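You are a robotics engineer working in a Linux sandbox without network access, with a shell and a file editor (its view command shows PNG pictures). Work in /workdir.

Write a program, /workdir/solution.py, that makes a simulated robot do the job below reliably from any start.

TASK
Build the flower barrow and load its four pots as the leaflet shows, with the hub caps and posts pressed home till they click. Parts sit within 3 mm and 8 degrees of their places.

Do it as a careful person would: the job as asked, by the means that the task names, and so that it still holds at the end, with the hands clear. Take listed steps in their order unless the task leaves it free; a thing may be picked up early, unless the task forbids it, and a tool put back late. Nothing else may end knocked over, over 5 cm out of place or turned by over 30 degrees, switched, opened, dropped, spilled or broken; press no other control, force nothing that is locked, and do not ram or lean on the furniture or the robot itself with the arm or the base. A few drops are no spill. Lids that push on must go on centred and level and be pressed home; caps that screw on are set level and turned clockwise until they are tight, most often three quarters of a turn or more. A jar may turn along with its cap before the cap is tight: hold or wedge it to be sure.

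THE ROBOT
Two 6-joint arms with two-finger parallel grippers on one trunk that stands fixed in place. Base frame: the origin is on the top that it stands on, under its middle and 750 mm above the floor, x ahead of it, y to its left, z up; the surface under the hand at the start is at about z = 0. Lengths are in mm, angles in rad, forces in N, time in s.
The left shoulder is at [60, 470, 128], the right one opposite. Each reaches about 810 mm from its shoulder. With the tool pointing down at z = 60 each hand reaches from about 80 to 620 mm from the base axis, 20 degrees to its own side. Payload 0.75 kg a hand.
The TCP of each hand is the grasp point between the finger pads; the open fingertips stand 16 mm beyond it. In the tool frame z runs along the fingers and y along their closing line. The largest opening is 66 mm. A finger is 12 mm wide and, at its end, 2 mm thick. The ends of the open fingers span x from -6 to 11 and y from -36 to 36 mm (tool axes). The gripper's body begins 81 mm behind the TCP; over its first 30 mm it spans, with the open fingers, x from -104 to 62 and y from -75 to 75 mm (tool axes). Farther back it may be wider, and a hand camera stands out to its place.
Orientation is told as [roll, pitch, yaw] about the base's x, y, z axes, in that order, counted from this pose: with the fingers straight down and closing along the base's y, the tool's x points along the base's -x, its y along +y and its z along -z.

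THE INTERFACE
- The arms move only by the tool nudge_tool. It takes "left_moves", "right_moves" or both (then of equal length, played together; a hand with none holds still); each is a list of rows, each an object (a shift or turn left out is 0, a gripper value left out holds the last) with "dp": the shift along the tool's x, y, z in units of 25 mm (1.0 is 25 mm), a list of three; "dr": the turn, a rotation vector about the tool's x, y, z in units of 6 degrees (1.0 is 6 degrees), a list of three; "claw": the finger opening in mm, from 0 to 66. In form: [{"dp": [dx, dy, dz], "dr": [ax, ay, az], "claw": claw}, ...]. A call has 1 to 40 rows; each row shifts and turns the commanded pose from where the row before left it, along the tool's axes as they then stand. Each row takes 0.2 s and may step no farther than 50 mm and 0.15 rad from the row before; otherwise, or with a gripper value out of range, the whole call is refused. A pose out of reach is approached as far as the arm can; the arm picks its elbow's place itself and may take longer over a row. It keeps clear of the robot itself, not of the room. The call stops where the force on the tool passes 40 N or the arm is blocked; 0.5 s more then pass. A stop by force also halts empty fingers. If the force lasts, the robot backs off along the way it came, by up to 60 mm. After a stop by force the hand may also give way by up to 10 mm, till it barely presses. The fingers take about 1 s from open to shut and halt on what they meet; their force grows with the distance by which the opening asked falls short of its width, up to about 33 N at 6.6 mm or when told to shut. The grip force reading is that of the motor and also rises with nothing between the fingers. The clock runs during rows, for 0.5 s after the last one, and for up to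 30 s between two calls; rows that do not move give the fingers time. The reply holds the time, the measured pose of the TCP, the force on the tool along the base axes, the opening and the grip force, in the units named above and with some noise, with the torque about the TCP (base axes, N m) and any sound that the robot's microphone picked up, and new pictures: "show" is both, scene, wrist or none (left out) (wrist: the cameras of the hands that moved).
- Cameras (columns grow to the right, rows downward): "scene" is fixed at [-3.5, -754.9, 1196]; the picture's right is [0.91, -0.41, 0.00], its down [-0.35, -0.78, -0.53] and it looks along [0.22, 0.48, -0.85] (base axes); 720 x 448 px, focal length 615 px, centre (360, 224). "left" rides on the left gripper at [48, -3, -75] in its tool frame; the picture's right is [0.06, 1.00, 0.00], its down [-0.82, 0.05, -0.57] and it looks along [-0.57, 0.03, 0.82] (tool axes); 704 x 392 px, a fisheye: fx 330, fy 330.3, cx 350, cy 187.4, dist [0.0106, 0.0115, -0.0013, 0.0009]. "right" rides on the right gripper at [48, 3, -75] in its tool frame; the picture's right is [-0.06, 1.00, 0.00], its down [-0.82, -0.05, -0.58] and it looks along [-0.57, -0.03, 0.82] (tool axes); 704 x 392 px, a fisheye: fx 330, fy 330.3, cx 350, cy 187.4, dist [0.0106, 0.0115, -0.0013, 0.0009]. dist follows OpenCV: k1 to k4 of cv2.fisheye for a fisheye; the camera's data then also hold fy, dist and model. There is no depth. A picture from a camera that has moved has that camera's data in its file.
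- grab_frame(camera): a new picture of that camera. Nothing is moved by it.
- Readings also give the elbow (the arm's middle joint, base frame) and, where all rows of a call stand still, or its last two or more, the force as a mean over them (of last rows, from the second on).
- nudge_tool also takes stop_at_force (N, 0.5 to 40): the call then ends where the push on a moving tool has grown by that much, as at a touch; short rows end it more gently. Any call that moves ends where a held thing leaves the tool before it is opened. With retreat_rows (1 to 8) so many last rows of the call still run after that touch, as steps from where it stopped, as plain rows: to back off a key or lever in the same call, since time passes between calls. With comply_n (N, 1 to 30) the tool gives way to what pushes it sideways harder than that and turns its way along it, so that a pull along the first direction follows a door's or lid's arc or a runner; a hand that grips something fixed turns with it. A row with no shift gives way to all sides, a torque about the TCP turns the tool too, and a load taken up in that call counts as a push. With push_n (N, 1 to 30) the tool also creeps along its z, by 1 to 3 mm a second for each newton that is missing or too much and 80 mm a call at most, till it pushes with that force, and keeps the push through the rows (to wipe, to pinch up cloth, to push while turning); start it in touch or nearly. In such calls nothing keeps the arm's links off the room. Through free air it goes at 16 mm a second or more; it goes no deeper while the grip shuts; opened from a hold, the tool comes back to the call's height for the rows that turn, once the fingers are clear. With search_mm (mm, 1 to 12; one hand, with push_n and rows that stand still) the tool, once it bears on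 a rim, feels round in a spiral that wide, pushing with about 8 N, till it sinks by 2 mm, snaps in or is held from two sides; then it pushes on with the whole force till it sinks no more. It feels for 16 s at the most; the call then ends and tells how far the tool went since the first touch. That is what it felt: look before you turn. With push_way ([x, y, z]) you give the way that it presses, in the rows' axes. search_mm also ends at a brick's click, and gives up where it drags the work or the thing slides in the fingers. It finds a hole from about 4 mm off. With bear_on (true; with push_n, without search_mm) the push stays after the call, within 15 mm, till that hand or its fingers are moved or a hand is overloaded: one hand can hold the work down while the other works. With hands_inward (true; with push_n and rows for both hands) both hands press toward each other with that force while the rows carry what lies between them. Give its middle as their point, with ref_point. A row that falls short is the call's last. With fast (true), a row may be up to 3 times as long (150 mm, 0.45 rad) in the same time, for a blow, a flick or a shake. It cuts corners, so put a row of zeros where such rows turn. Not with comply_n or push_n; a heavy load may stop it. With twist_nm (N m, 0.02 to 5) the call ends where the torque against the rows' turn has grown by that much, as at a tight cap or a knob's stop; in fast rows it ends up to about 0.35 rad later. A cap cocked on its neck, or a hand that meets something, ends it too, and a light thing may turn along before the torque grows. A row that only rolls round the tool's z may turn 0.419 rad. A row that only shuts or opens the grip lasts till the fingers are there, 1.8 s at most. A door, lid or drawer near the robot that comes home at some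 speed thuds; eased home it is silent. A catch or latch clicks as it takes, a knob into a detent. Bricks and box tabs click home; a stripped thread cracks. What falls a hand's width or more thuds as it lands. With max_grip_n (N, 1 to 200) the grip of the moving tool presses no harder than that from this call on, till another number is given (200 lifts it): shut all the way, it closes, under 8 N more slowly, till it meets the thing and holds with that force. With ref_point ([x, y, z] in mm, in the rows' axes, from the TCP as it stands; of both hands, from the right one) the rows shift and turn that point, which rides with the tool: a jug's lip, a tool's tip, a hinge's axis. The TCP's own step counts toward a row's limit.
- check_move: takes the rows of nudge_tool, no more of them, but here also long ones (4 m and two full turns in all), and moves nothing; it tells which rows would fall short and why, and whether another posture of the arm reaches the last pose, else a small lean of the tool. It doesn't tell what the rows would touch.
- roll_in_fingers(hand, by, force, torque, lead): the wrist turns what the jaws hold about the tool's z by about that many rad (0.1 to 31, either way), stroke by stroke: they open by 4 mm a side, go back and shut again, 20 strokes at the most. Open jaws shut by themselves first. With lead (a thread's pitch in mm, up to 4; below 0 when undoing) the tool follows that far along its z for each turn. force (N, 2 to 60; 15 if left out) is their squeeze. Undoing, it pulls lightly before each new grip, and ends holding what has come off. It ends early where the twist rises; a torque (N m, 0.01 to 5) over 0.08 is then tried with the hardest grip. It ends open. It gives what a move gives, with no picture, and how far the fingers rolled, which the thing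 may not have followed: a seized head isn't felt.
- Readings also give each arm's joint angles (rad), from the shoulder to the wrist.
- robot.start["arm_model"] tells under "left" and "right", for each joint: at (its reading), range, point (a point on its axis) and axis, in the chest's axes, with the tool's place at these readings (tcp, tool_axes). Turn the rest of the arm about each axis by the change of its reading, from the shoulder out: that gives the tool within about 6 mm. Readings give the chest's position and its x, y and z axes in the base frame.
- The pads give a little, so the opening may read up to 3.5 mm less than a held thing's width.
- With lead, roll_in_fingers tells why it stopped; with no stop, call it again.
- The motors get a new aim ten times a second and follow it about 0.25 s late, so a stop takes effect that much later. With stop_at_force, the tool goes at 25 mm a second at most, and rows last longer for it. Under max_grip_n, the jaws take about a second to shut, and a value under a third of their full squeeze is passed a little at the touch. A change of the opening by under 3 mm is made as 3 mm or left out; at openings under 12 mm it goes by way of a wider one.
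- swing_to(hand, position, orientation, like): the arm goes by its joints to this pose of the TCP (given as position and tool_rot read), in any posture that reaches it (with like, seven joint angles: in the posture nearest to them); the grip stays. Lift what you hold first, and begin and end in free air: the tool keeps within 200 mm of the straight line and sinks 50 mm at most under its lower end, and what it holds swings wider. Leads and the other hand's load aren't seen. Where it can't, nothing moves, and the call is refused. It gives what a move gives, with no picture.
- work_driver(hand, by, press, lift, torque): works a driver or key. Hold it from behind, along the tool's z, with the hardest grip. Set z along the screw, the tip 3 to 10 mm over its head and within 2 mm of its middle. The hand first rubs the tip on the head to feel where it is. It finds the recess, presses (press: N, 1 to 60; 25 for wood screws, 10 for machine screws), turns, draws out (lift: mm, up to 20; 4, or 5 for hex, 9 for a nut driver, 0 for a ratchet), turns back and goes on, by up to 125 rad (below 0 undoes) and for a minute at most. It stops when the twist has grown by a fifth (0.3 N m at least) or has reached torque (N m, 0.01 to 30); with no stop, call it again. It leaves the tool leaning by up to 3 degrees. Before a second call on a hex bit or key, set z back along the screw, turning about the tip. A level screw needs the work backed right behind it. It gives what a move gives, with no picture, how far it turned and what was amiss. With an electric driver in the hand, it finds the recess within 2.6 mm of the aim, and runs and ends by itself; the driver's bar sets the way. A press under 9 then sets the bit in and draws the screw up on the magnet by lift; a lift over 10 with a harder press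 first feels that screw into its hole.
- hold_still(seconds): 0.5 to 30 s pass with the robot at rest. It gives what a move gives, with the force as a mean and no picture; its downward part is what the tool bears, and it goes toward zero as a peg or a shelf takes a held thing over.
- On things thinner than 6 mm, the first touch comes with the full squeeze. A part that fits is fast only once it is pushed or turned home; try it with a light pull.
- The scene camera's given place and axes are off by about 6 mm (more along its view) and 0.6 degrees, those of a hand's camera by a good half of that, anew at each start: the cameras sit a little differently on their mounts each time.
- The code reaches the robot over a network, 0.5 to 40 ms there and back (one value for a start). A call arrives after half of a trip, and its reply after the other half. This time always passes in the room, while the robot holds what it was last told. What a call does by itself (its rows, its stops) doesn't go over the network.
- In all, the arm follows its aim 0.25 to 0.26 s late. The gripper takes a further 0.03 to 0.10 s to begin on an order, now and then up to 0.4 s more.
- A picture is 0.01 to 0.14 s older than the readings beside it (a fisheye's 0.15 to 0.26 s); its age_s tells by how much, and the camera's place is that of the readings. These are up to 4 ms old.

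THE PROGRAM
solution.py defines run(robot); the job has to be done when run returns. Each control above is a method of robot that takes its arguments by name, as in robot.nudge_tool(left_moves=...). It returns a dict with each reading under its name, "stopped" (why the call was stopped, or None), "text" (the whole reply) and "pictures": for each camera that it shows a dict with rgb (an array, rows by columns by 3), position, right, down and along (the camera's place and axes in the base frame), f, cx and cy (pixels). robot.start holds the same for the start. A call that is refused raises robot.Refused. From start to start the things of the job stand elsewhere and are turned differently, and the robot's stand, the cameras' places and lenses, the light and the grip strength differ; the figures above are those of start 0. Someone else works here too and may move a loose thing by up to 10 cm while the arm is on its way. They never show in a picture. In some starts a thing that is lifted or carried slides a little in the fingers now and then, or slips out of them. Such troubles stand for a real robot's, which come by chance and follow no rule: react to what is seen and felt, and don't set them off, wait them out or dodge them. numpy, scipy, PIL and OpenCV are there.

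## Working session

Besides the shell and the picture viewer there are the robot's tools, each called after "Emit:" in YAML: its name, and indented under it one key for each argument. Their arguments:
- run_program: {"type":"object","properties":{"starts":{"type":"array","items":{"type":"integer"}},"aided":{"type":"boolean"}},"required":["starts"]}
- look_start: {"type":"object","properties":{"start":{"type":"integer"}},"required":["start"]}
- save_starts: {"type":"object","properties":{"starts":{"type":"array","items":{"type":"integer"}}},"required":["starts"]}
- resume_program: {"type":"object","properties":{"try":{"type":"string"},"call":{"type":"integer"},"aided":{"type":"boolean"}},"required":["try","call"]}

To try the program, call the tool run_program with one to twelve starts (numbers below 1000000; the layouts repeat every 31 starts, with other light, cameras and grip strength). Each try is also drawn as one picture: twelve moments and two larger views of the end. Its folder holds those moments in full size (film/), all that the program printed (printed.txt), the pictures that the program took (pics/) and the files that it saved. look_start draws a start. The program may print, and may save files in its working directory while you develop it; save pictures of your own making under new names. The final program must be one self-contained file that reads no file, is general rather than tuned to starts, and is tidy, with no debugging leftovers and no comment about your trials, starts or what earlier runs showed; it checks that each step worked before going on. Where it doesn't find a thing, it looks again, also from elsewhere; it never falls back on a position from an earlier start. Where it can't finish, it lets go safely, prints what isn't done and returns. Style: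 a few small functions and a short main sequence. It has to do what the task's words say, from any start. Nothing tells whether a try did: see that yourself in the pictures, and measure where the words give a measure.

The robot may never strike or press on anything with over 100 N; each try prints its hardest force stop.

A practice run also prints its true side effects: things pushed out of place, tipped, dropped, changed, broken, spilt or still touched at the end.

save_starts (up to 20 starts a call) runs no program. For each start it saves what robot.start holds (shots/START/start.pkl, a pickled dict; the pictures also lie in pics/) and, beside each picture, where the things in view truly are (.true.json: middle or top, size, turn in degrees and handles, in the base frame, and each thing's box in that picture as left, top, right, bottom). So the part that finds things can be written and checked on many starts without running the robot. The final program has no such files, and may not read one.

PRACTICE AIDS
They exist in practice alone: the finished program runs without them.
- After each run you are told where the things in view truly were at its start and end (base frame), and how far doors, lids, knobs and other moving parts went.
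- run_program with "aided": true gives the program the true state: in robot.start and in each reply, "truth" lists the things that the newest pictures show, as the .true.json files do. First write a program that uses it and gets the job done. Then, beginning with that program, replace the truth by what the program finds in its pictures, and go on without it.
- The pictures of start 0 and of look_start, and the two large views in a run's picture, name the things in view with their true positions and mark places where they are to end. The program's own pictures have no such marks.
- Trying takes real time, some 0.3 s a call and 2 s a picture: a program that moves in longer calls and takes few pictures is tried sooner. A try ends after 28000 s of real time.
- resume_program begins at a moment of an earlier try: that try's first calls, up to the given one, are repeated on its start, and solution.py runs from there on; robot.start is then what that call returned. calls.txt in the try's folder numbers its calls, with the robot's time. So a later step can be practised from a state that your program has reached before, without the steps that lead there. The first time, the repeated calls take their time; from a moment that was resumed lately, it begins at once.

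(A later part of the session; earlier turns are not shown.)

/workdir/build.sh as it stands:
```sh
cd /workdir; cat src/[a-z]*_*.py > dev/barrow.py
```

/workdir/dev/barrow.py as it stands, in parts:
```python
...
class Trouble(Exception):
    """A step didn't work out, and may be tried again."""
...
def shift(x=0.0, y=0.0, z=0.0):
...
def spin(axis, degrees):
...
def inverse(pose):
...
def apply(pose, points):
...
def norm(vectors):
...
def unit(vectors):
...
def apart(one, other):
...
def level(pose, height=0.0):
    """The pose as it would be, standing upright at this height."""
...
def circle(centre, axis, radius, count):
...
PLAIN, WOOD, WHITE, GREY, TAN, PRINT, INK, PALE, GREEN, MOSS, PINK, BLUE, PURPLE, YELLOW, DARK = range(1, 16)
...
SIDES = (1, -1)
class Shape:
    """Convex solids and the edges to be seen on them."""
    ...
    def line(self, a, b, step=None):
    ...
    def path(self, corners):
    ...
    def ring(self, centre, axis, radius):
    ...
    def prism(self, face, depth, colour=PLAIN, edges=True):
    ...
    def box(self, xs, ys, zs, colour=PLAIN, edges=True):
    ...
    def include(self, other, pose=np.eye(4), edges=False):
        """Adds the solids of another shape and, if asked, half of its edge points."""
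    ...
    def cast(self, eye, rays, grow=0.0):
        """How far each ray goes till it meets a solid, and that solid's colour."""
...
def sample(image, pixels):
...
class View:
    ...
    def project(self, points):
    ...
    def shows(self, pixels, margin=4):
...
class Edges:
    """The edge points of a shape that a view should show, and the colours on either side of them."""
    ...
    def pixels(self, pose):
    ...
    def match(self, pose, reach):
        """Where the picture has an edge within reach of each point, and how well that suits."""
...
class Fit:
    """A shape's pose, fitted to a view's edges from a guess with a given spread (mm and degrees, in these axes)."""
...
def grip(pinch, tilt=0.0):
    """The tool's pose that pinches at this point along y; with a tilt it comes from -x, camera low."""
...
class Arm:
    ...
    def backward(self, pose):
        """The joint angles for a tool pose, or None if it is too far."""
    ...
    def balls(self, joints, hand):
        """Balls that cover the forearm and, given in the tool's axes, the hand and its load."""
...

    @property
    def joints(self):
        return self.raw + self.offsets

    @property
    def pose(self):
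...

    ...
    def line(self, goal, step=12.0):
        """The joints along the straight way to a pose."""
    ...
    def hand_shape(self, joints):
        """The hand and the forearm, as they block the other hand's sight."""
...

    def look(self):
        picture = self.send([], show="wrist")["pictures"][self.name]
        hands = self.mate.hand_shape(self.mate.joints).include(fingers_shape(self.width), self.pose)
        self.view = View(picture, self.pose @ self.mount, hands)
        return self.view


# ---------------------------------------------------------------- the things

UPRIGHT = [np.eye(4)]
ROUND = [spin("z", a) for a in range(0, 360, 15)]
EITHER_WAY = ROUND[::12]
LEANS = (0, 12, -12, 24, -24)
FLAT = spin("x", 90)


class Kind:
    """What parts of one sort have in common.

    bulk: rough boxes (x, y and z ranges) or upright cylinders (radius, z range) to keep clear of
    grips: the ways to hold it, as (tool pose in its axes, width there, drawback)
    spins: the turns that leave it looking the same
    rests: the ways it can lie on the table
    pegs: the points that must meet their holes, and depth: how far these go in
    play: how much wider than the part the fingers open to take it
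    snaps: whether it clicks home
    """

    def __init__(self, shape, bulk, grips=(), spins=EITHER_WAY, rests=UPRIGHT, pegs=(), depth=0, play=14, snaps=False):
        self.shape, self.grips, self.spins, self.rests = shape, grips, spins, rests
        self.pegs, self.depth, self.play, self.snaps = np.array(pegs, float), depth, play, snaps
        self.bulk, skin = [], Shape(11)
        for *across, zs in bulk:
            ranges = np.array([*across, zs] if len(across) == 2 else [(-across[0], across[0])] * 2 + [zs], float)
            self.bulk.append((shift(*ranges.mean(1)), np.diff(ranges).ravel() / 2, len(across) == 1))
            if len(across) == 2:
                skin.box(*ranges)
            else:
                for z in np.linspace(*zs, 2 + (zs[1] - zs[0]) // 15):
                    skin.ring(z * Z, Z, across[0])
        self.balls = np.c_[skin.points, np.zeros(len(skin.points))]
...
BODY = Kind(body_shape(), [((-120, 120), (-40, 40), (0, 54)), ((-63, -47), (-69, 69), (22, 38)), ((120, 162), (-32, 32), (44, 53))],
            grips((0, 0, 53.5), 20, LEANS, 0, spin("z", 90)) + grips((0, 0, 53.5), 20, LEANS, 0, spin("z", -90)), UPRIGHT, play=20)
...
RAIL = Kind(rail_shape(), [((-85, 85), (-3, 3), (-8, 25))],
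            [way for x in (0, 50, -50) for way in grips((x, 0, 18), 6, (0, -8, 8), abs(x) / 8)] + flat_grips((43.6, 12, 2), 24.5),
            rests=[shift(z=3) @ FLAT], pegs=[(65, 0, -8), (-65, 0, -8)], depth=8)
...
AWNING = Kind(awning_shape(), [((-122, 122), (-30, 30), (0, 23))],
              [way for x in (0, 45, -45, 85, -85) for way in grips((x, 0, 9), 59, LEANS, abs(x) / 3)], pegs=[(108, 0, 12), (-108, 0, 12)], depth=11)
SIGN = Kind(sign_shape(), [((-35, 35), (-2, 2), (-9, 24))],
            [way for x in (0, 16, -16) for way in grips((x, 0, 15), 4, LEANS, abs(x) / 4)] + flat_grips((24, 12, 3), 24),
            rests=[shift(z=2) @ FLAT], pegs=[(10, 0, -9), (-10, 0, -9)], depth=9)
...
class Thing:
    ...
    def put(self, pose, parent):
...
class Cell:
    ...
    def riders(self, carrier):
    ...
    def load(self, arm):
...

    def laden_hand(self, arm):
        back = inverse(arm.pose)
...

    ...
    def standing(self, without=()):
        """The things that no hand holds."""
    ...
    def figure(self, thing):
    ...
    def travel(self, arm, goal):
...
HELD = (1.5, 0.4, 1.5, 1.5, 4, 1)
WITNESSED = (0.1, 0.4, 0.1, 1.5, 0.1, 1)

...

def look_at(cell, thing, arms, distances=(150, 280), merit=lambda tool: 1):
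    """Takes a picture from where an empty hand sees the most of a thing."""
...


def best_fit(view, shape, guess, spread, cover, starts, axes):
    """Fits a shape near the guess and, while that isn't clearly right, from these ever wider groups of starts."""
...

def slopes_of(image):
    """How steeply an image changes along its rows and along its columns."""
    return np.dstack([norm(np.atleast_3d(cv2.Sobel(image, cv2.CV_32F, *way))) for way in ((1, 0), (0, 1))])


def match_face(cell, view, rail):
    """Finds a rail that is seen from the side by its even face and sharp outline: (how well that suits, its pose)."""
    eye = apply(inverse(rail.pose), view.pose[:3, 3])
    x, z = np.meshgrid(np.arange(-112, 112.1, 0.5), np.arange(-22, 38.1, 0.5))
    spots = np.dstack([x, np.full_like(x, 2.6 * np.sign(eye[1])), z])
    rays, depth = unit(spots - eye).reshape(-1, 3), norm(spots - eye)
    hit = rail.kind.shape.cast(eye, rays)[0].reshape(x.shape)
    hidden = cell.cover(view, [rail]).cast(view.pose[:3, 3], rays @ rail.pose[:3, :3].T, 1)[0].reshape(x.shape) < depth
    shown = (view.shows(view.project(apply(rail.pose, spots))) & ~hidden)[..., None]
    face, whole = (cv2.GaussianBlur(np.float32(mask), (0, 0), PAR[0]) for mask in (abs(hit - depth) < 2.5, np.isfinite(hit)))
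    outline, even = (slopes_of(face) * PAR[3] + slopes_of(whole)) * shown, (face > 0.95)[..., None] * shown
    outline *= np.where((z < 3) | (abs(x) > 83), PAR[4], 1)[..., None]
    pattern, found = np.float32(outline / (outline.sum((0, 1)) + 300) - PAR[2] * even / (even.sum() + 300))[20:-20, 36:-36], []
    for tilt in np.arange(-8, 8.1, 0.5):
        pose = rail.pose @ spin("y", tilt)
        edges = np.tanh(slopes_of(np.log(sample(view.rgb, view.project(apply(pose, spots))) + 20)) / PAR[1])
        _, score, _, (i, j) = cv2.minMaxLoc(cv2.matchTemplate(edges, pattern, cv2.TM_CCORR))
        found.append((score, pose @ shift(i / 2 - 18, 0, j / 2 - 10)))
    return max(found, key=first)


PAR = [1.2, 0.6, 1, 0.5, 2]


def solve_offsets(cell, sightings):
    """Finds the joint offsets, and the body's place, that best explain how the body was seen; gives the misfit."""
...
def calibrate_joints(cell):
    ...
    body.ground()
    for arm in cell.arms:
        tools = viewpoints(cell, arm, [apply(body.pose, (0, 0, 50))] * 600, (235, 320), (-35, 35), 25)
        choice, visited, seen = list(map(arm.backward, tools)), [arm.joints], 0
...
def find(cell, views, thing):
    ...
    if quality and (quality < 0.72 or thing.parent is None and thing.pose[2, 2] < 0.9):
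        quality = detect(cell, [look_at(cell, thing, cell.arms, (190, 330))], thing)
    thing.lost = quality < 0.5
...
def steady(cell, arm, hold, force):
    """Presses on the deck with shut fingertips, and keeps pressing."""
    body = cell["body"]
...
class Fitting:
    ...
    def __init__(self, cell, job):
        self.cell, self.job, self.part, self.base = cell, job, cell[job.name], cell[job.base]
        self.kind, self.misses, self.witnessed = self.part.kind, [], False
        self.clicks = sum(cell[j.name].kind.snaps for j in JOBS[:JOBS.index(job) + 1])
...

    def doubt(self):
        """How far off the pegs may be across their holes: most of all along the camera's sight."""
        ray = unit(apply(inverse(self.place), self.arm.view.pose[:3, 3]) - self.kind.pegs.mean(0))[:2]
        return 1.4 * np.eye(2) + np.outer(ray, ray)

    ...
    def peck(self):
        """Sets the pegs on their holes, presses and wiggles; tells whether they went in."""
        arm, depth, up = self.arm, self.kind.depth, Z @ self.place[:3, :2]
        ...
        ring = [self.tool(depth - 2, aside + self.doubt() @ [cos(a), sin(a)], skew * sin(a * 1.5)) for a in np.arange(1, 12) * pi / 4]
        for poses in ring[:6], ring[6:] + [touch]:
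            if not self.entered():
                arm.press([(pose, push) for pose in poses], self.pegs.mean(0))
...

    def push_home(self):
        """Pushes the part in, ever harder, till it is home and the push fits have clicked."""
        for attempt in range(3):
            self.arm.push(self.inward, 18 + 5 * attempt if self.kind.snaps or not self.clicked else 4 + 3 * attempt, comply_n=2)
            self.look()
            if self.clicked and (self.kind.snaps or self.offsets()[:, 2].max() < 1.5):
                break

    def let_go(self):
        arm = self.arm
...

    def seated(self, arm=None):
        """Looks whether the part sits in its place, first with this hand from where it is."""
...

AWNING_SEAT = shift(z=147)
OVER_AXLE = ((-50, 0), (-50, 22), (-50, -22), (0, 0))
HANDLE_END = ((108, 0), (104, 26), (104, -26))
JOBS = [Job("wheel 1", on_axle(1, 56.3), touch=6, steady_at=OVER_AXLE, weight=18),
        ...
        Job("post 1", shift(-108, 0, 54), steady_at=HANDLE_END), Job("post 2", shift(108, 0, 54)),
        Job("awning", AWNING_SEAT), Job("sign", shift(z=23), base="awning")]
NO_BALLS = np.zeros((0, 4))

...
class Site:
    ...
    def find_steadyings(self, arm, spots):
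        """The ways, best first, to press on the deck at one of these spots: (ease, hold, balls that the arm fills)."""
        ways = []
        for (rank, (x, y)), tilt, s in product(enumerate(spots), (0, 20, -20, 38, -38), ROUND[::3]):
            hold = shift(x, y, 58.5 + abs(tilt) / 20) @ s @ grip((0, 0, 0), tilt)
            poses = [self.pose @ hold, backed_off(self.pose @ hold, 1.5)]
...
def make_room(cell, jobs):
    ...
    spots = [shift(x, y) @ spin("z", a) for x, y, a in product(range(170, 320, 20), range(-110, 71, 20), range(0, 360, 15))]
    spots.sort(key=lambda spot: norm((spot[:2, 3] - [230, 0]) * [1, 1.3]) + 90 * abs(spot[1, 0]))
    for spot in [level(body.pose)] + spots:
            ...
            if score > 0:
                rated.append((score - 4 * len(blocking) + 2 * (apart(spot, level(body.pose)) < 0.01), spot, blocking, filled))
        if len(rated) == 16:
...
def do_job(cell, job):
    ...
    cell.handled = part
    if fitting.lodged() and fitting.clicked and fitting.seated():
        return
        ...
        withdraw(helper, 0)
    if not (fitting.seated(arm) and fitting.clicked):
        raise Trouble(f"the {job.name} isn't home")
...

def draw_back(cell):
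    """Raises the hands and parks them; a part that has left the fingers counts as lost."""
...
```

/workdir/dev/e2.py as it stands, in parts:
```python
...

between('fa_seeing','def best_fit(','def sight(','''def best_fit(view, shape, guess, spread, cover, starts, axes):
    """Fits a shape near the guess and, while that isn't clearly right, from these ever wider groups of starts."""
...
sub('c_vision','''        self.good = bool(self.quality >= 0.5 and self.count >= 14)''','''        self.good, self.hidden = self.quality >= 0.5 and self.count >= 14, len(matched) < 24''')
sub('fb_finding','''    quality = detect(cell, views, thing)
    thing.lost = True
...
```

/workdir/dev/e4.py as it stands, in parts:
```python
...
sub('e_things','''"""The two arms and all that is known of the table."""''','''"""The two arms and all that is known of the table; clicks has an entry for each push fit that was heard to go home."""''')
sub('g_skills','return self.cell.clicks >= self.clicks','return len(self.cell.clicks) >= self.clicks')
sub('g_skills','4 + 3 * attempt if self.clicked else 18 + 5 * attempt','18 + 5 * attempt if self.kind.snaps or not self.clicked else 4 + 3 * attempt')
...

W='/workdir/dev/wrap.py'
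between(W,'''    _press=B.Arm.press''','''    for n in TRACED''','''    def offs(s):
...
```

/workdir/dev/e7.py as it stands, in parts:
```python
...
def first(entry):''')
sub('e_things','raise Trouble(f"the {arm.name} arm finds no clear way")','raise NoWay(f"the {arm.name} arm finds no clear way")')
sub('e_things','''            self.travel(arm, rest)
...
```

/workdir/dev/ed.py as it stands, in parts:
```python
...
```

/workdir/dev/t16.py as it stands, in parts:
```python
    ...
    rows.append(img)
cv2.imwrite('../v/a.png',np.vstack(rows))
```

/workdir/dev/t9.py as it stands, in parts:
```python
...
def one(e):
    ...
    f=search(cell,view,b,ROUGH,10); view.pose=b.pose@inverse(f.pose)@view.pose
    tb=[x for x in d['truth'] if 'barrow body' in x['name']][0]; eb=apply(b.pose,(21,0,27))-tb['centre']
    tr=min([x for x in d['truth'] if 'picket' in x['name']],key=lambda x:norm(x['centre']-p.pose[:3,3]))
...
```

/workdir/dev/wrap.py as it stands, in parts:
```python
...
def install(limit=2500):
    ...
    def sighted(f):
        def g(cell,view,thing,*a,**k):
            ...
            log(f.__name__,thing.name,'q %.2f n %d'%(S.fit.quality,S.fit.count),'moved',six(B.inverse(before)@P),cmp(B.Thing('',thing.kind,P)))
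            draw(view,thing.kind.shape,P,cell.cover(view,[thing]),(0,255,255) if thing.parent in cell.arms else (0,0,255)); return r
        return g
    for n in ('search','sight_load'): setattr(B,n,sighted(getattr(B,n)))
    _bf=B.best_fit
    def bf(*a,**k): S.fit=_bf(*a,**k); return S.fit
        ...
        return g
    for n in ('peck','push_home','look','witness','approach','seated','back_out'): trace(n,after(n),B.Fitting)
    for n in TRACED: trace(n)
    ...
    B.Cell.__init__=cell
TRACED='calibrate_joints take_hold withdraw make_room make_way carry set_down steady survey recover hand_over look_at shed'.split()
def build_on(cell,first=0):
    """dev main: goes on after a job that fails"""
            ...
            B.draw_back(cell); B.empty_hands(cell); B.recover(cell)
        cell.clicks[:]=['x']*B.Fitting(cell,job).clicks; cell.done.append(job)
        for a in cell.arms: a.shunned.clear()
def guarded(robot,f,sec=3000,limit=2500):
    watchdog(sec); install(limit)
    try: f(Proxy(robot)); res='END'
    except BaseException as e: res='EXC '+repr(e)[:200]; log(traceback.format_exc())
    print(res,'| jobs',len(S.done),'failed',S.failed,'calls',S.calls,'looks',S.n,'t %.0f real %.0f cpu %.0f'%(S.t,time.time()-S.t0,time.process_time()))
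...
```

```bash
cd /workdir; python - <<'E'
import sys; sys.path.insert(0,'dev')
from ed import *
between('fa_seeing','def slopes_of','def solve_offsets','''def slopes_of(image):
    """How steeply an image changes along its rows and along its columns."""
    return np.dstack([norm(np.atleast_3d(cv2.Sobel(image, cv2.CV_32F, *way))) for way in ((1, 0), (0, 1))])


def sight_rail(cell, view, rail):
    """Corrects the pose of a rail, seen from the side, by its even face and sharp outline; tells whether it was seen."""
    eye = apply(inverse(rail.pose), view.pose[:3, 3])
    x, z = np.meshgrid(np.arange(-112, 112.1, 0.5), np.arange(-22, 38.1, 0.5))
    spots = np.dstack([x, np.full_like(x, 2.6 * np.sign(eye[1])), z])
    rays, depth = unit(spots - eye).reshape(-1, 3), norm(spots - eye)
    hit = rail.kind.shape.cast(eye, rays)[0].reshape(x.shape)
    hidden = cell.cover(view, [rail]).cast(view.pose[:3, 3], rays @ rail.pose[:3, :3].T, 1)[0].reshape(x.shape) < depth
    shown = (view.shows(view.project(apply(rail.pose, spots))) & ~hidden)[..., None]
    face, whole = (cv2.GaussianBlur(np.float32(mask), (0, 0), 1.2) for mask in (abs(hit - depth) < 2.5, np.isfinite(hit)))
    outline = (slopes_of(face) / 2 + slopes_of(whole)) * shown * np.where((z < 3) | (abs(x) > 83), 2, 1)[..., None]
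    even, found = (face > 0.95)[..., None] * shown, []
    pattern = np.float32(outline / (outline.sum((0, 1)) + 300) - even / (2 * even.sum() + 600))[20:-20, 36:-36]
    for tilt in np.arange(-12, 12.1, 0.5):
        pose = rail.pose @ spin("y", tilt)
        edges = np.tanh(slopes_of(np.log(sample(view.rgb, view.project(apply(pose, spots))) + 20)) / 0.6)
        _, score, _, (i, j) = cv2.minMaxLoc(cv2.matchTemplate(edges, pattern, cv2.TM_CCORR))
        found.append((score, pose @ shift(i / 2 - 18, 0, j / 2 - 10)))
    score, pose = max(found, key=first)
    if score > 0.45:
        rail.put(pose, rail.parent)
    return score > 0.45


''')
between('fa_seeing','def look_at','def best_fit','''def look_at(cell, things, arms, distances=(150, 280), across=None, clearance=25):
    """Goes to where one of these hands sees the most of all these things, best along the way across; gives that hand."""
    middle, ways = np.mean([apply(t.pose, t.kind.balls[:, :3].mean(0)) for t in things if t.kind is not BODY or len(things) == 1], 0), []
    for arm in arms:
        sceneries = [cell.scenery([thing]).include(arm.mate.hand_shape(arm.mate.joints)) for thing in things]
        for tool in islice(viewpoints(cell, arm, [middle] * 600, distances, (-55, 35), clearance), 25):
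            merit = 1 if across is None else (across @ unit((tool @ arm.mount)[:3, 3] - middle)) ** 2
            for thing, scenery in zip(things, sceneries):
                lens, cover = imagined(arm, tool, scenery)
                merit *= len(Edges(lens, thing.kind.shape, thing.pose, cover).points) ** (1 if thing is things[0] else 0.5)
            ways.append((merit / (1 + norm(arm.backward(tool) - arm.joints) / 10), arm, tool))
    if not ways:
        raise Trouble(f"no hand can get a look at the {things[0].name}")
    _, arm, tool = max(ways, key=first)
    cell.travel(arm, tool)
    return arm


''')
sub('fb_finding','[look_at(cell, thing, cell.arms, (190, 330))]','[look_at(cell, [thing], cell.free_arms, (190, 330)).look()]')
sub('fb_finding','''    for arm in cell.arms:
        scenery = cell.scenery().include''','''    for arm in cell.free_arms:
        scenery = cell.scenery().include''')
sub('e_things','''    def laden_hand(self''','''    @property
    def free_arms(self):
        return [arm for arm in self.arms if not self.load(arm)] or self.arms

    def laden_hand(self''')
between('g_skills','    def look(self):','    def doubt(self):','''    def look(self):
        """Corrects how the part lies in the fingers and where the base is."""
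        view = self.arm.look()
        held = sight_load(self.cell, view, self.part, *(END_ON, ()) if self.kind in (RAIL, SIGN) else ())
        if self.kind is AWNING:
            self.watch()
        else:
            base = sight(self.cell, view, self.base, NUDGED)
            if base.quality < 0.65:
                base = sight(self.cell, view, self.base, LOOSE, 16)
            if not (base.good or base.hidden):
                raise Trouble(f"the {self.base.name} isn't where it was")
        if held.quality < 0.3 or self.kind is AWNING and not held.good:
            raise Trouble(f"the {self.part.name} lies askew in the fingers")

    def watch(self):
        """Has the other hand see where the base is under the part, which hides it from its own camera."""
        view = self.arm.mate.look()
        part, base = search(self.cell, view, self.part, WATCHED, 8), search(self.cell, view, self.base, LOOSE, 16)
        if not (part.good and base.good):
            raise Trouble(f"the {self.base.name} isn't where it was")
        self.base.put(self.part.pose @ inverse(part.pose) @ base.pose, None)

    def witness(self):
        """Has the other hand look across the part, which its own camera sees end on; tells whether that saw it."""
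        cell, part = self.cell, self.part
        view = look_at(cell, [part, self.base], [self.arm.mate], (200, 320), self.arm.pose[:3, 1]).look()
        base = search(cell, view, self.base, ROUGH, 10)
        view.pose = self.base.pose @ inverse(base.pose) @ view.pose
        return base.good and (sight_rail(cell, view, part) if self.kind is RAIL else sight_load(cell, view, part, SIDE_ON).good)

    def approach(self):
        """Brings the part near its seat, and sees how the two lie to each other."""
        cell, arm, self.misses = self.cell, self.arm, []
        cell.travel(arm, shift(z=32) @ self.tool(self.kind.depth + 11))
        if self.kind is AWNING:
            look_at(cell, [self.part, self.base, cell["post 1"], cell["post 2"]], [arm.mate], (270, 380), clearance=55)
            return self.look()
        view = arm.look()
        seen = sight_load(cell, view, self.part, *(END_ON, ()) if self.kind is RAIL else ()).good
        if not sight(cell, view, self.base, LOOSE, 16).good:
            raise Trouble(f"the {self.base.name} isn't where it was")
        if self.kind in (RAIL, SIGN):
            seen = self.witness() or self.witness()
            cell.park(arm.mate)
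        if not seen:
            raise Trouble(f"the {self.part.name} lies askew in the fingers")

''')
sub('fa_seeing','WITNESSED = (0.1, 0.4, 0.1, 1.5, 0.1, 1)','''END_ON = (0.1, 0.4, 0.1, 1.5, 0.1, 1)
SIDE_ON = (5, 0.2, 2, 0.5, 4, 0.2)
WATCHED = (4, 4, 3, 0.6, 0.6, 1)''')
sub('g_skills','self.kind, self.misses, self.witnessed = self.part.kind, [], False','self.kind, self.misses = self.part.kind, []')
sub('g_skills','''        return 1.4 * np.eye(2) + np.outer(ray, ray)''','''        return 1.4 * np.eye(2) + np.outer(ray, ray) * (self.kind is not AWNING)''')
sub('g_skills','''        for poses in ring[:6], ring[6:] + [touch]:
            if not self.entered():''','''        for poses in ring[:6], ring[6:] + [touch]:
            if not (self.entered() or self.kind is AWNING):''')
sub('g_skills','''        """Sets the pegs on their holes, presses and wiggles; tells whether they went in."""''','''        """Sets the pegs on their holes, presses and, unless that would loosen the posts, wiggles; tells whether they went in."""''')
between('g_skills','    def push_home','    def let_go','''    def push_home(self):
        """Pushes the part in, ever harder, till it is home; a push fit has to click."""
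        for attempt in range(3):
            self.arm.push(self.inward, 18 + 5 * attempt if self.kind.snaps else 4 + 3 * attempt, comply_n=2)
            self.look()
            if self.clicked if self.kind.snaps else self.offsets()[:, 2].max() < 1.5:
                break

''')
between('g_skills','    def seated(self',None,'''    def home(self, arm=None):
        """Looks whether the part sits in its place, first with this hand from where it is; a push fit must have clicked."""
        cell, part, rail = self.cell, self.part, self.kind is RAIL
        for attempt in range(3):
            if attempt or rail or not arm:
                arm = look_at(cell, [part, self.base], cell.free_arms, across=self.place[:3, 1] if rail else None)
            view = arm.look()
            seen = sight(cell, view, self.base, LOOSE, 10).good and (
                sight_rail(cell, view, part) if rail else sight(cell, view, part, SEATED, 6, alone=True).good)
            if seen and abs(self.offsets()).max() < 2.8 and -self.inward @ part.pose[:3, 2] > cos(radians(6)):
                if self.clicked or not self.kind.snaps:
                    part.local = self.job.seat
                return self.clicked or not self.kind.snaps
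        return False


''')
sub('h_plans','AWNING_SEAT = shift(z=147)','AWNING_SEAT = shift(z=148.5)')
sub('h_plans','''OVER_AXLE = ((-50, 0), (-50, 22), (-50, -22), (0, 0))
HANDLE_END = ((108, 0), (104, 26), (104, -26))''','''OVER_AXLE = ((-50, 0, 54), (-50, 22, 54), (-50, -22, 54), (0, 0, 54))
HANDLE_END = ((108, 0, 54), (104, 26, 54), (104, -26, 54))
RIDGE = ((-55, 0, 171.5), (88, 0, 171.5))''')
sub('h_plans','Job("awning", AWNING_SEAT), Job("sign", shift(z=23), base="awning")]','Job("awning", AWNING_SEAT, touch=3.5), Job("sign", shift(z=23), base="awning", touch=4)]\nPUSH_FITS = 4')
sub('h_plans','for (rank, (x, y)), tilt, s in','for (rank, spot), tilt, s in')
sub('h_plans','hold = shift(x, y, 58.5 + abs(tilt) / 20) @ s @ grip((0, 0, 0), tilt)','hold = shift(*spot) @ s @ grip((0, 0, 4.5 + abs(tilt) / 20), tilt)')
sub('h_plans','to press on the deck at one','to press on the barrow at one')
sub('g_skills','Presses on the deck with shut','Presses on the barrow with shut')
sub('h_plans','''                rated.append((score - 4 * len(blocking) + 2 * (apart(spot, level(body.pose)) < 0.01), spot, blocking, filled))''','''                drawback = 4 * len(blocking) + apart(spot, MIDDLE) / 15 + 2 * (apart(spot, level(body.pose)) > 0.01)
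                rated.append((score - drawback, spot, blocking, filled))''')
sub('h_plans','norm((spot[:2, 3] - [230, 0]) * [1, 1.3])','norm((spot - MIDDLE)[:2, 3] * [1, 1.3])')
sub('h_plans','NO_BALLS = np','MIDDLE = shift(230)\nNO_BALLS = np')
sub('i_main','if fitting.lodged() and fitting.clicked and fitting.seated():','if fitting.lodged() and (fitting.clicked or not part.kind.snaps) and fitting.home():')
sub('i_main','''    if not (fitting.seated(arm) and fitting.clicked):''','''    if not fitting.home(helper if part.kind is AWNING else arm):''')
sub('i_main','''def draw_back(cell):''','''def press_posts(cell):
    """Presses on the awning's ridge, toward either end, till the posts that it has loosened have clicked home again."""
    body, awning = cell["body"], cell["awning"]
    for spot in RIDGE:
        if awning.parent is body and len(cell.clicks) < PUSH_FITS:
            site = Site(body.pose, [thing for thing in cell.standing() if thing not in (body, awning)])
            ways = [(score, hold, arm) for arm in cell.arms for score, hold, _ in site.steadyings(arm, (spot,))]
            for _, hold, arm in sorted(ways, key=first)[-1:]:
                cell.park(arm.mate)
                steady(cell, arm, hold, 28)
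                arm.relax()
                withdraw(arm, 0)


def draw_back(cell):''')
sub('i_main','''        cell.done.append(job)
''','''        cell.done.append(job)
        persist(cell, lambda: press_posts(cell))
''')
sub('dev/wrap.py',"'witness','approach','seated','back_out')","'witness','approach','home','back_out','watch')")
sub('dev/wrap.py',"TRACED='calibrate_joints","TRACED='press_posts calibrate_joints")
sub('dev/wrap.py',"""        cell.clicks[:]=['x']*B.Fitting(cell,job).clicks; cell.done.append(job)
""","""        cell.done.append(job)
        if job.name=='sign' and FORCE_PRESS and not S.failed and len(cell.clicks)>=4 and int(S.t)%3==0: log('FORCED'); cell.clicks.clear(); B.press_posts(cell); cell.clicks[:]=['x']*4
        B.persist(cell,lambda:B.press_posts(cell))
        if len(cell.clicks)!=B.Fitting(cell,job).clicks: print('CLICKS',job.name,len(cell.clicks))
        cell.clicks[:]=['x']*B.Fitting(cell,job).clicks
""")
sub('dev/wrap.py',"def build_on(","FORCE_PRESS=True\ndef build_on(")
sub('dev/wrap.py',"    _bf=B.best_fit","""    _sr=B.sight_rail
    def sr(cell,view,t):
        before=t.pose; r=_sr(cell,view,t); log('sight_rail',r,'moved',six(B.inverse(before)@t.pose),cmp(t)); draw(view,t.kind.shape,t.pose,cell.cover(view,[t]),(0,255,255)); return r
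    B.sight_rail=sr
    _bf=B.best_fit""")
sub('dev/wrap.py',"draw(view,thing.kind.shape,P,cell.cover(view,[thing]),","draw(view,cell.figure(thing),P,cell.cover(view,cell.riders(thing)),")
E
sh build.sh; cat dev/dry.py | head -70; cat dev/sol_dev.py; grep -n "look_at\|seated\|witnessed\|match_face" src/*.py | cut -c1-150
```

```text
import os; os.environ['OMP_NUM_THREADS']='1'; os.environ['OPENBLAS_NUM_THREADS']='1'
import sys,time,pickle,numpy as np,traceback
import barrow as B, world, pk
class R: pass
def follow(s,path,**k):
    s.raw=path[-1].copy(); s.calls+=1; s.rows+=len(path)
def set_claw(s,w,**k): s.claw=w; s.width=w or s.expect
B.Arm.follow=follow; B.Arm.set_claw=set_claw; B.Arm.look=lambda s:s.view; B.Arm.calls=0; B.Arm.rows=0; B.Arm.expect=0; B.Arm.relax=lambda s:None
B.Arm.push=lambda *a,**k:None
class F: good=True; quality=1; hidden=False
for n in ('sight','sight_load'): setattr(B,n,lambda *a,**k:F)
class G: good=False
B.search=lambda *a:G
B.Fitting.clicked=True
def peck(s):
    for out in (11,7.5,4.5,-s.kind.depth): s.arm.slide(s.tool(s.kind.depth+out))
    return True
B.Fitting.peck=peck
_p=B.take_hold
def pick(cell,arm,part,hold,width):
    arm.expect=width; out.append(arm.name[0].upper()+':'+part.name.replace(' ','')); _p(cell,arm,part,hold,width); arm.expect=0
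B.take_hold=pick
_s=B.set_down
def sd(cell,arm,t,spot): out.append('->(%d,%d,%d)'%(*spot[:2,3],np.degrees(B.heading(spot)))); _s(cell,arm,t,spot)
B.set_down=sd
_st=B.steady
def st(cell,arm,hold,f): p=B.apply(hold,B.PINCH); out.append('[%d,%d/%d]'%(round(p[0]),round(p[1]),round(np.degrees(np.arccos(-hold[2,2]))))); _st(cell,arm,hold,f)
_fit=B.Fitting.let_go
def lg(s):
    if s.job.steady_at:
        w=lambda a:B.apply(a.pose,(0,0,-200))[1]; out.append('[dy %d]'%(w(s.cell.left)-w(s.cell.right)))
    _fit(s)
B.Fitting.let_go=lg
B.steady=st
def setup(s):
    r=R(); r.start=pickle.load(open(f'/workdir/shots/{s}/start.pkl','rb')); cell=B.Cell(r); world.populate(cell,s)
    for a in cell.arms: a.view=B.View(r.start['pictures'][a.name],np.eye(4),B.Shape()); cell.park(a)
    return cell
out=[]
def short(out): return ' '.join(o for i,o in enumerate(out) if o[0]=='-' or o[0]=='[' and o[1:3]!='10' or (i+1<len(out) and out[i+1][0]=='-') or o[0]=='L' and o[2:5] not in('whe','rai','pos','sig') or o[0]=='R' and o[2:5] in('whe','rai','pos','sig') or i==len(out)-1)
if __name__=='__main__':
  for s in ([int(a) for a in sys.argv[1:]] or range(31)):
    out=[]; t=time.time(); t1=0
    try:
        cell=setup(s); B.make_room(cell,B.JOBS); B.match_caps(cell); t1=time.time()-t
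        for j in B.JOBS: B.do_job(cell,j)
        res='OK'
    except B.Trouble as e: res='FAIL '+str(e)+' @'+'>'.join(f.name for f in traceback.extract_tb(e.__traceback__)[1:])
    print(s,'%.0f/%.0fs'%(t1,time.time()-t),res,short(out),flush=True)
import sys; sys.path.insert(0,'/workdir/dev')
import wrap, barrow as B
def run(robot): wrap.guarded(robot, lambda r: wrap.build_on(B.Cell(r)), 3000, 1400)
src/a_geometry.py:4:the parts, to see how one lies in the fingers and to check that it is seated.
src/fa_seeing.py:43:def look_at(cell, things, arms, distances=(150, 280), across=None, clearance=25):
src/fb_finding.py:157:        quality = detect(cell, [look_at(cell, [thing], cell.free_arms, (190, 330)).look()], thing)
src/g_skills.py:189:        view = look_at(cell, [part, self.base], [self.arm.mate], (200, 320), self.arm.pose[:3, 1]).look()
src/g_skills.py:199:            look_at(cell, [self.part, self.base, cell["post 1"], cell["post 2"]], [arm.mate], (270, 380), clearance=55)
src/g_skills.py:296:                arm = look_at(cell, [part, self.base], cell.free_arms, across=self.place[:3, 1] if rail else None)
```

```bash
cd /workdir/dev; cat > t17.py <<'E'
import looks,wrap,numpy as np
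from barrow import *
for s,n,job,st in looks.index('022'):
    if s in('20','5','7','18') and job in('awning','sign'):
        cell,arm,view,d=looks.load('022',s,n,'awning'); b=cell['body']; p=cell['awning']
        ta=[x for x in d['truth'] if 'awning' in x['name'] and 'post' not in x['name']]
        tb=[x for x in d['truth'] if 'barrow body' in x['name']]
        if not ta or not tb or abs(ta[0]['centre'][2]-160)>70 or p.parent is arm: continue
        p.put(p.pose,None)
        fp=search(cell,view,p,WATCHED,8); fb=search(cell,view,b,LOOSE,16)
        if fb.count<30: continue
        B0=shift(*tb[0]['centre'])@spin('z',tb[0]['yaw'])@shift(-21,0,-27)
        true=apply(inverse(B0),ta[0]['centre']); est=apply(inverse(fb.pose)@fp.pose,(0,0,11.5))
        print(s,n,st[-1:],'q %.2f %d %.2f %d'%(fp.quality,fp.count,fb.quality,fb.count),'true',true,'est',est,'rot',wrap.six(inverse(fb.pose)@fp.pose)[3:],'eye',apply(inverse(fb.pose),view.pose[:3,3]).round())
E
timeout 500 python t17.py | cut -c1-200 | head -50
```

```text
20 146 ['seated'] q 0.86 428 0.75 38 true [  0.   0. 160.] est [ -0.6   0.2 159. ] rot [ 0.4 -0.4 -0. ] eye [  7.   3. 314.]
20 147 ['look_at'] q 0.61 413 0.75 234 true [  0.   0. 160.] est [ -0.7   0.2 159.8] rot [-0.  -0.3  0. ] eye [  6. 105. 331.]
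20 148 ['look_at'] q 0.68 467 0.70 241 true [  0.   0. 160.] est [ -0.5   1.  160.3] rot [-0.9 -0.  -0.1] eye [ -1. 159. 352.]
20 149 ['take_hold'] q 0.00 0 0.84 81 true [  0.   0. 160.] est [ -0.2  -1.4 159.4] rot [-0.1  0.1  0. ] eye [ -28. -270.  200.]
20 150 ['approach'] q 0.88 182 0.86 49 true [  0.   0. 160.] est [  0.   -0.  158.1] rot [ 0.5 -0.3  0.1] eye [-31.  -3. 328.]
20 151 ['look_at'] q 0.78 507 0.62 127 true [  0.   0. 160.] est [ -0.3   1.3 159.5] rot [-0.6 -0.5  0.1] eye [ 22. 232. 435.]
20 152 ['look'] q 0.83 139 0.83 39 true [  0.   0. 160.] est [  0.6   1.3 158. ] rot [0.3 0.2 0.1] eye [-30.  -1. 290.]
20 153 ['look'] q 0.84 139 0.80 40 true [  1.   0. 160.] est [  0.8   0.1 157.8] rot [ 0.1  0.1 -0. ] eye [-30.  -1. 279.]
20 154 ['look'] q 0.84 140 0.82 41 true [  0.   0. 160.] est [  0.4   0.2 157.7] rot [ 0.2 -0.1 -0.1] eye [-30.  -1. 279.]
20 155 ['seated'] q 0.83 222 0.84 52 true [  0.   0. 160.] est [  0.3   0.4 158.4] rot [0.7 0.1 0. ] eye [-23.   1. 345.]
```

```bash
cd /workdir/dev; cat > t18.py <<'E'
import looks,wrap,numpy as np,sys,cv2
from barrow import *
rows=[]
for a in sys.argv[1:]:
    s,n=a.split(':')[:2]; n=int(n)
    cell,arm,view,d=looks.load('022',s,n,'awning'); b=cell['body']; p=cell['awning']; p.put(p.pose,p.parent if p.parent in cell.arms else None)
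    if abs(p.pose[2,3]-148)<5:
        fb=search(cell,view,b,LOOSE,16); P=fb.pose@shift(z=148.5)
    else: P=search(cell,view,p,LOOSE,8).pose
    e=Edges(view,p.kind.shape,P,cell.cover(view,[p])); px=e.pixels(P)
    c=view.project(apply(P,[(float(a.split(':')[2]),0,10)]))[0]; K=7
    M=np.array([[K,0,600-K*c[0]],[0,K,300-K*c[1]]])
    img=cv2.warpAffine(view.rgb.astype(np.uint8)[...,::-1].copy(),M,(1200,600),flags=cv2.INTER_CUBIC)
    for q in px: cv2.circle(img,tuple(int(v) for v in M@[*q,1]),1,(255,0,0),-1)
    rows.append(img)
cv2.imwrite('../v/a.png',np.vstack(rows))
E
python t18.py 20:148:90 20:151:-90
```

```text
(no output)
```

View /workdir/v/a.png

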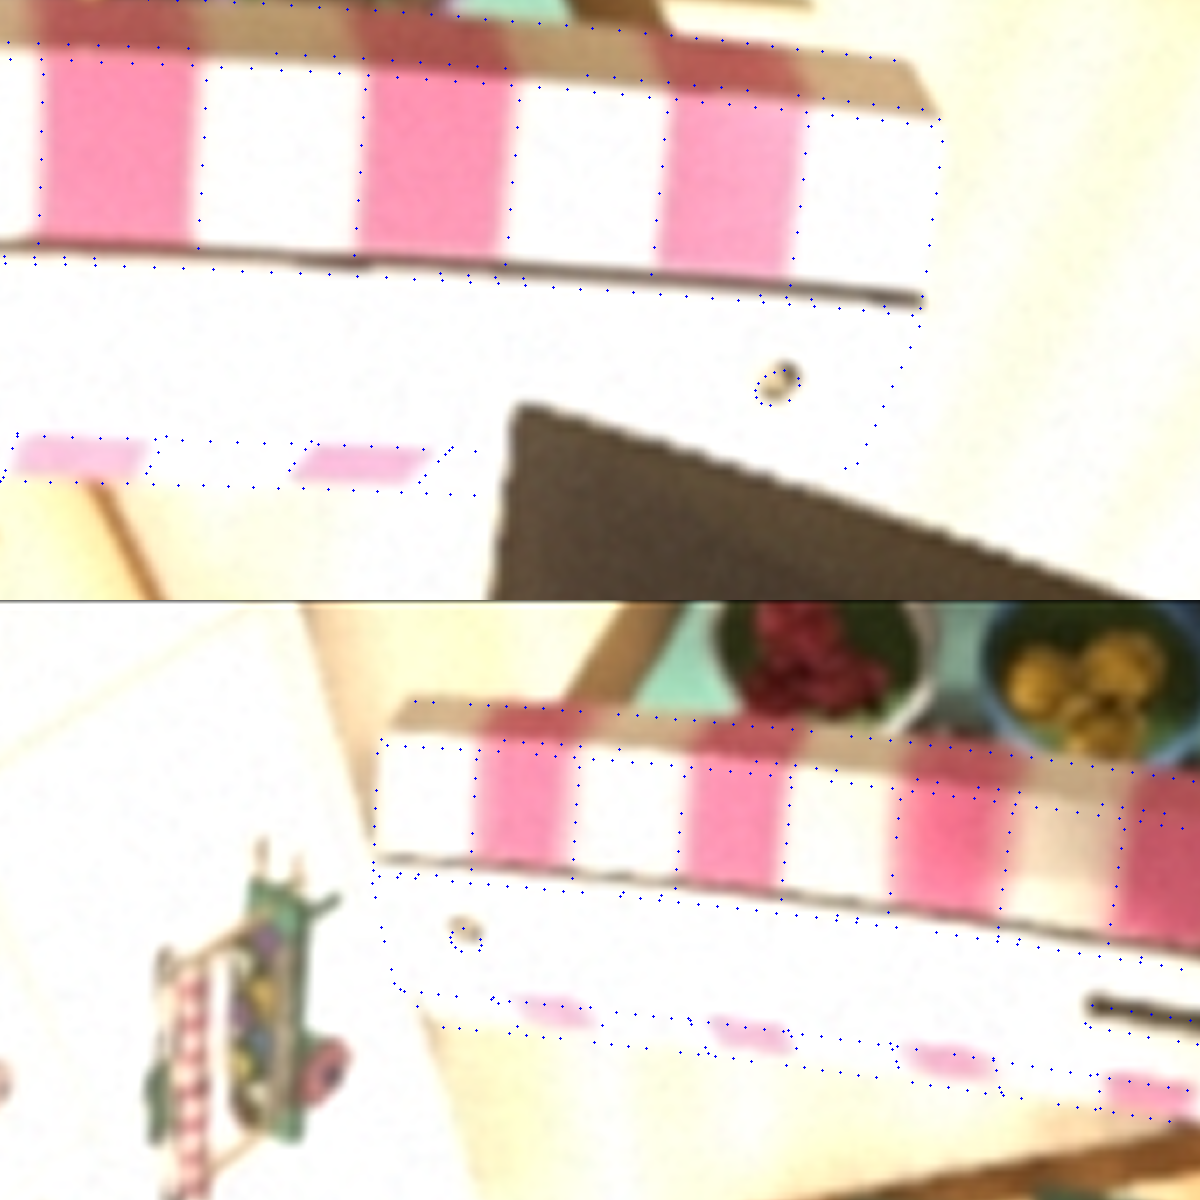

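```bash
cd /workdir/dev; python - <<'E' | cut -c1-220
import looks
for s,n in (('20',139),('20',147),('20',155),('5',218),('7',174)):
    cell,arm,view,d=looks.load('022',s,n,'awning')
    for x in d['truth']:
        if any(w in x['name'] for w in ('awning','sign','body')): print(s,n,{k:v for k,v in x.items() if k not in('box',)})
E
```

```text
20 139 {'name': 'barrow body', 'centre': [221.0, 41.0, 27.0], 'size': [282.0, 80.0, 54.0], 'yaw': -180.0, 'tilt': 0, 'foot_top_z': [0.0, 54.0]}
20 139 {'name': 'striped awning', 'centre': [342.0, -391.0, 12.0], 'size': [244.0, 59.0, 23.0], 'yaw': 90.0, 'tilt': 0, 'foot_top_z': [0.0, 23.0]}
20 139 {'name': 'shop sign', 'centre': [288.0, 278.0, 28.0], 'size': [70.0, 4.0, 33.0], 'yaw': -65.0, 'tilt': 0, 'foot_top_z': [11.0, 44.0]}
20 139 {'name': 'awning post', 'centre': [134.0, 41.0, 108.0], 'size': [12.0, 12.0, 124.0], 'yaw': -32.0, 'tilt': 0, 'foot_top_z': [46.0, 170.0]}
20 139 {'name': 'awning post', 'centre': [350.0, 41.0, 108.0], 'size': [12.0, 12.0, 124.0], 'yaw': -135.0, 'tilt': 0, 'foot_top_z': [46.0, 170.0]}
20 147 {'name': 'barrow body', 'centre': [221.0, 41.0, 27.0], 'size': [282.0, 80.0, 54.0], 'yaw': -180.0, 'tilt': 0, 'foot_top_z': [0.0, 54.0]}
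20 147 {'name': 'striped awning', 'centre': [242.0, 41.0, 160.0], 'size': [244.0, 59.0, 23.0], 'yaw': 0.0, 'tilt': 0, 'foot_top_z': [148.0, 171.0]}
20 147 {'name': 'shop sign', 'centre': [288.0, 278.0, 28.0], 'size': [70.0, 4.0, 33.0], 'yaw': -65.0, 'tilt': 0, 'foot_top_z': [11.0, 44.0]}
20 147 {'name': 'awning post', 'centre': [134.0, 41.0, 108.0], 'size': [12.0, 12.0, 124.0], 'yaw': -32.0, 'tilt': 0, 'foot_top_z': [46.0, 170.0]}
20 147 {'name': 'awning post', 'centre': [350.0, 41.0, 108.0], 'size': [12.0, 12.0, 124.0], 'yaw': -135.0, 'tilt': 0, 'foot_top_z': [46.0, 170.0]}
20 155 {'name': 'barrow body', 'centre': [221.0, 41.0, 27.0], 'size': [282.0, 80.0, 54.0], 'yaw': -180.0, 'tilt': 0, 'foot_top_z': [0.0, 54.0]}
20 155 {'name': 'striped awning', 'centre': [242.0, 41.0, 160.0], 'size': [244.0, 59.0, 23.0], 'yaw': 0.0, 'tilt': 0, 'foot_top_z': [148.0, 171.0]}
20 155 {'name': 'shop sign', 'centre': [241.0, 42.0, 179.0], 'size': [70.0, 4.0, 33.0], 'yaw': -180.0, 'tilt': 0, 'foot_top_z': [162.0, 195.0]}
20 155 {'name': 'awning post', 'centre': [134.0, 41.0, 108.0], 'size': [12.0, 12.0, 124.0], 'yaw': -32.0, 'tilt': 0, 'foot_top_z': [46.0, 170.0]}
20 155 {'name': 'awning post', 'centre': [350.0, 41.0, 108.0], 'size': [12.0, 12.0, 124.0], 'yaw': -135.0, 'tilt': 0, 'foot_top_z': [46.0, 170.0]}
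5 218 {'name': 'barrow body', 'centre': [209.0, -94.0, 27.0], 'size': [282.0, 80.0, 54.0], 'yaw': -1.0, 'tilt': 0, 'foot_top_z': [0.0, 54.0]}
5 218 {'name': 'striped awning', 'centre': [272.0, -265.0, 12.0], 'size': [244.0, 59.0, 23.0], 'yaw': -1.0, 'tilt': 0, 'foot_top_z': [0.0, 23.0]}
5 218 {'name': 'shop sign', 'centre': [272.0, -265.0, 31.0], 'size': [70.0, 4.0, 33.0], 'yaw': 179.0, 'tilt': 0, 'foot_top_z': [14.0, 47.0]}
5 218 {'name': 'awning post', 'centre': [296.0, -94.0, 108.0], 'size': [12.0, 12.0, 124.0], 'yaw': -75.0, 'tilt': 0, 'foot_top_z': [46.0, 170.0]}
5 218 {'name': 'awning post', 'centre': [80.0, -92.0, 108.0], 'size': [12.0, 12.0, 124.0], 'yaw': 90.0, 'tilt': 0, 'foot_top_z': [46.0, 170.0]}
7 174 {'name': 'barrow body', 'centre': [230.0, -8.0, 27.0], 'size': [282.0, 80.0, 54.0], 'yaw': 16.0, 'tilt': 0, 'foot_top_z': [0.0, 54.0]}
7 174 {'name': 'striped awning', 'centre': [272.0, -267.0, 12.0], 'size': [244.0, 59.0, 23.0], 'yaw': 0.0, 'tilt': 0, 'foot_top_z': [0.0, 23.0]}
7 174 {'name': 'shop sign', 'centre': [272.0, -266.0, 31.0], 'size': [70.0, 4.0, 33.0], 'yaw': 180.0, 'tilt': 0, 'foot_top_z': [14.0, 47.0]}
7 174 {'name': 'awning post', 'centre': [313.0, 17.0, 108.0], 'size': [12.0, 12.0, 124.0], 'yaw': -104.0, 'tilt': 0, 'foot_top_z': [46.0, 170.0]}
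7 174 {'name': 'awning post', 'centre': [106.0, -44.0, 108.0], 'size': [12.0, 12.0, 124.0], 'yaw': -133.0, 'tilt': 0, 'foot_top_z': [46.0, 170.0]}
```

```bash
cd /workdir/dev; cat > t19.py <<'E'
import looks,wrap,numpy as np,sys,cv2,pickle
from barrow import *
from multiprocessing import Pool
def shape(y1,z1,y2,z2,yr,zr,x0,w):
    s = Shape(3)
    s.box((-122, 122), (-yr, yr), (11, zr), WHITE)
    for k in SIDES:
        slope = [(0, y * k, z) for y, z in ((y1, z1), (y2, z2), (y2, z2-3), (y1, z1-3))]
        s.prism(slope - 122 * X, 244 * X, WHITE)
        s.box((-122, 122), sorted((27.5 * k, 29.5 * k)), (0, z2-1), edges=False)
        s.line((-122, 29.5 * k, 0), (122, 29.5 * k, 0))
        s.ring((108 * k, 0, zr), Z, 2.6)
        s.line((-10.3, 2.3 * k, zr), (10.3, 2.3 * k, zr), 1.5)
        s.line((10.3 * k, -2.3, zr), (10.3 * k, 2.3, zr), 1.5)
        for x in np.arange(-3, 4) * x0 - w/2:
            s.prism(slope + x * X + 0.05 * Z, w * X, PINK, edges=False)
            s.line(slope[0] + x * X, slope[1] + x * X)
            s.line(slope[0] + (x + w) * X, slope[1] + (x + w) * X)
    return s
def pick(e):
    s,n,job,st=e
    cell,arm,view,d=looks.load('022',s,n,job); p=cell['awning']
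    if p.lost or p.pose[2,2]<0.9 or apart(view.pose,p.pose)>330: return
    f=search(cell,view,p,LOOSE,0)
    if f.quality>0.55 and f.count>250: return e,f.pose,apply(inverse(f.pose),view.pose[:3,3])
if __name__=='__main__':
    L=[e for e in looks.index('022') if e[2] in('awning','sign')]
    with Pool(2) as p: R=[r for r in p.map(pick,L[::2]) if r]
    R.sort(key=lambda r:abs(r[2][1])/abs(r[2][2]))
    print(len(R),[round(abs(r[2][1])/abs(r[2][2]),1) for r in R][::4])
    R=R[:-30:max(1,(len(R)-30)//10)]+R[-30:]
    V=[]
    for e,P,eye in R:
        cell,arm,view,d=looks.load('022',*e[:3]); V.append((view,P,cell.cover(view,[cell['awning']])))
    def score(par):
        sh=shape(*par); tot=0
        for view,P,cov in V:
            f=Fit(view,sh,P,(4,4,3,1,1,1),cov,(3,2,2)); e=Edges(view,sh,f.pose,cov); found,w=e.match(f.pose,2)
            err=((e.pixels(f.pose)-found)*e.across).sum(1); tot+=((w>0)*np.exp(-err**2/0.3)).mean()
        return tot/len(V)
    par=np.array([12,21.9,29.5,12.2,12,23,32.55,16.3]); best=score(par); print(best,flush=True)
    with Pool(2) as p:
      for step in (0.8,0.5,0.3):
        for i in (1,3,5,0,2,4,7):
            c=[par+k*step*np.eye(8)[i] for k in (-1,1)]; sc=p.map(score,c)
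            if max(sc)>best: best=max(sc); par=c[int(np.argmax(sc))]
        print(step,best,par.round(2).tolist(),flush=True)
E
timeout 570 python t19.py | cut -c1-200 | head -50
```

```text
82 [np.float64(0.0), np.float64(0.0), np.float64(0.0), np.float64(0.0), np.float64(0.0), np.float64(0.0), np.float64(0.0), np.float64(0.0), np.float64(0.0), np.float64(0.0), np.float64(0.0), np.float6
0.595925816174096
0.8 0.6176572567249219 [12.0, 21.9, 29.5, 12.2, 12.0, 22.2, 32.55, 16.3]
0.5 0.621608975164763 [12.0, 21.9, 29.5, 12.2, 12.0, 22.2, 32.55, 16.8]
0.3 0.629303640787758 [12.0, 21.6, 29.5, 12.2, 12.0, 22.2, 32.55, 16.5]
```

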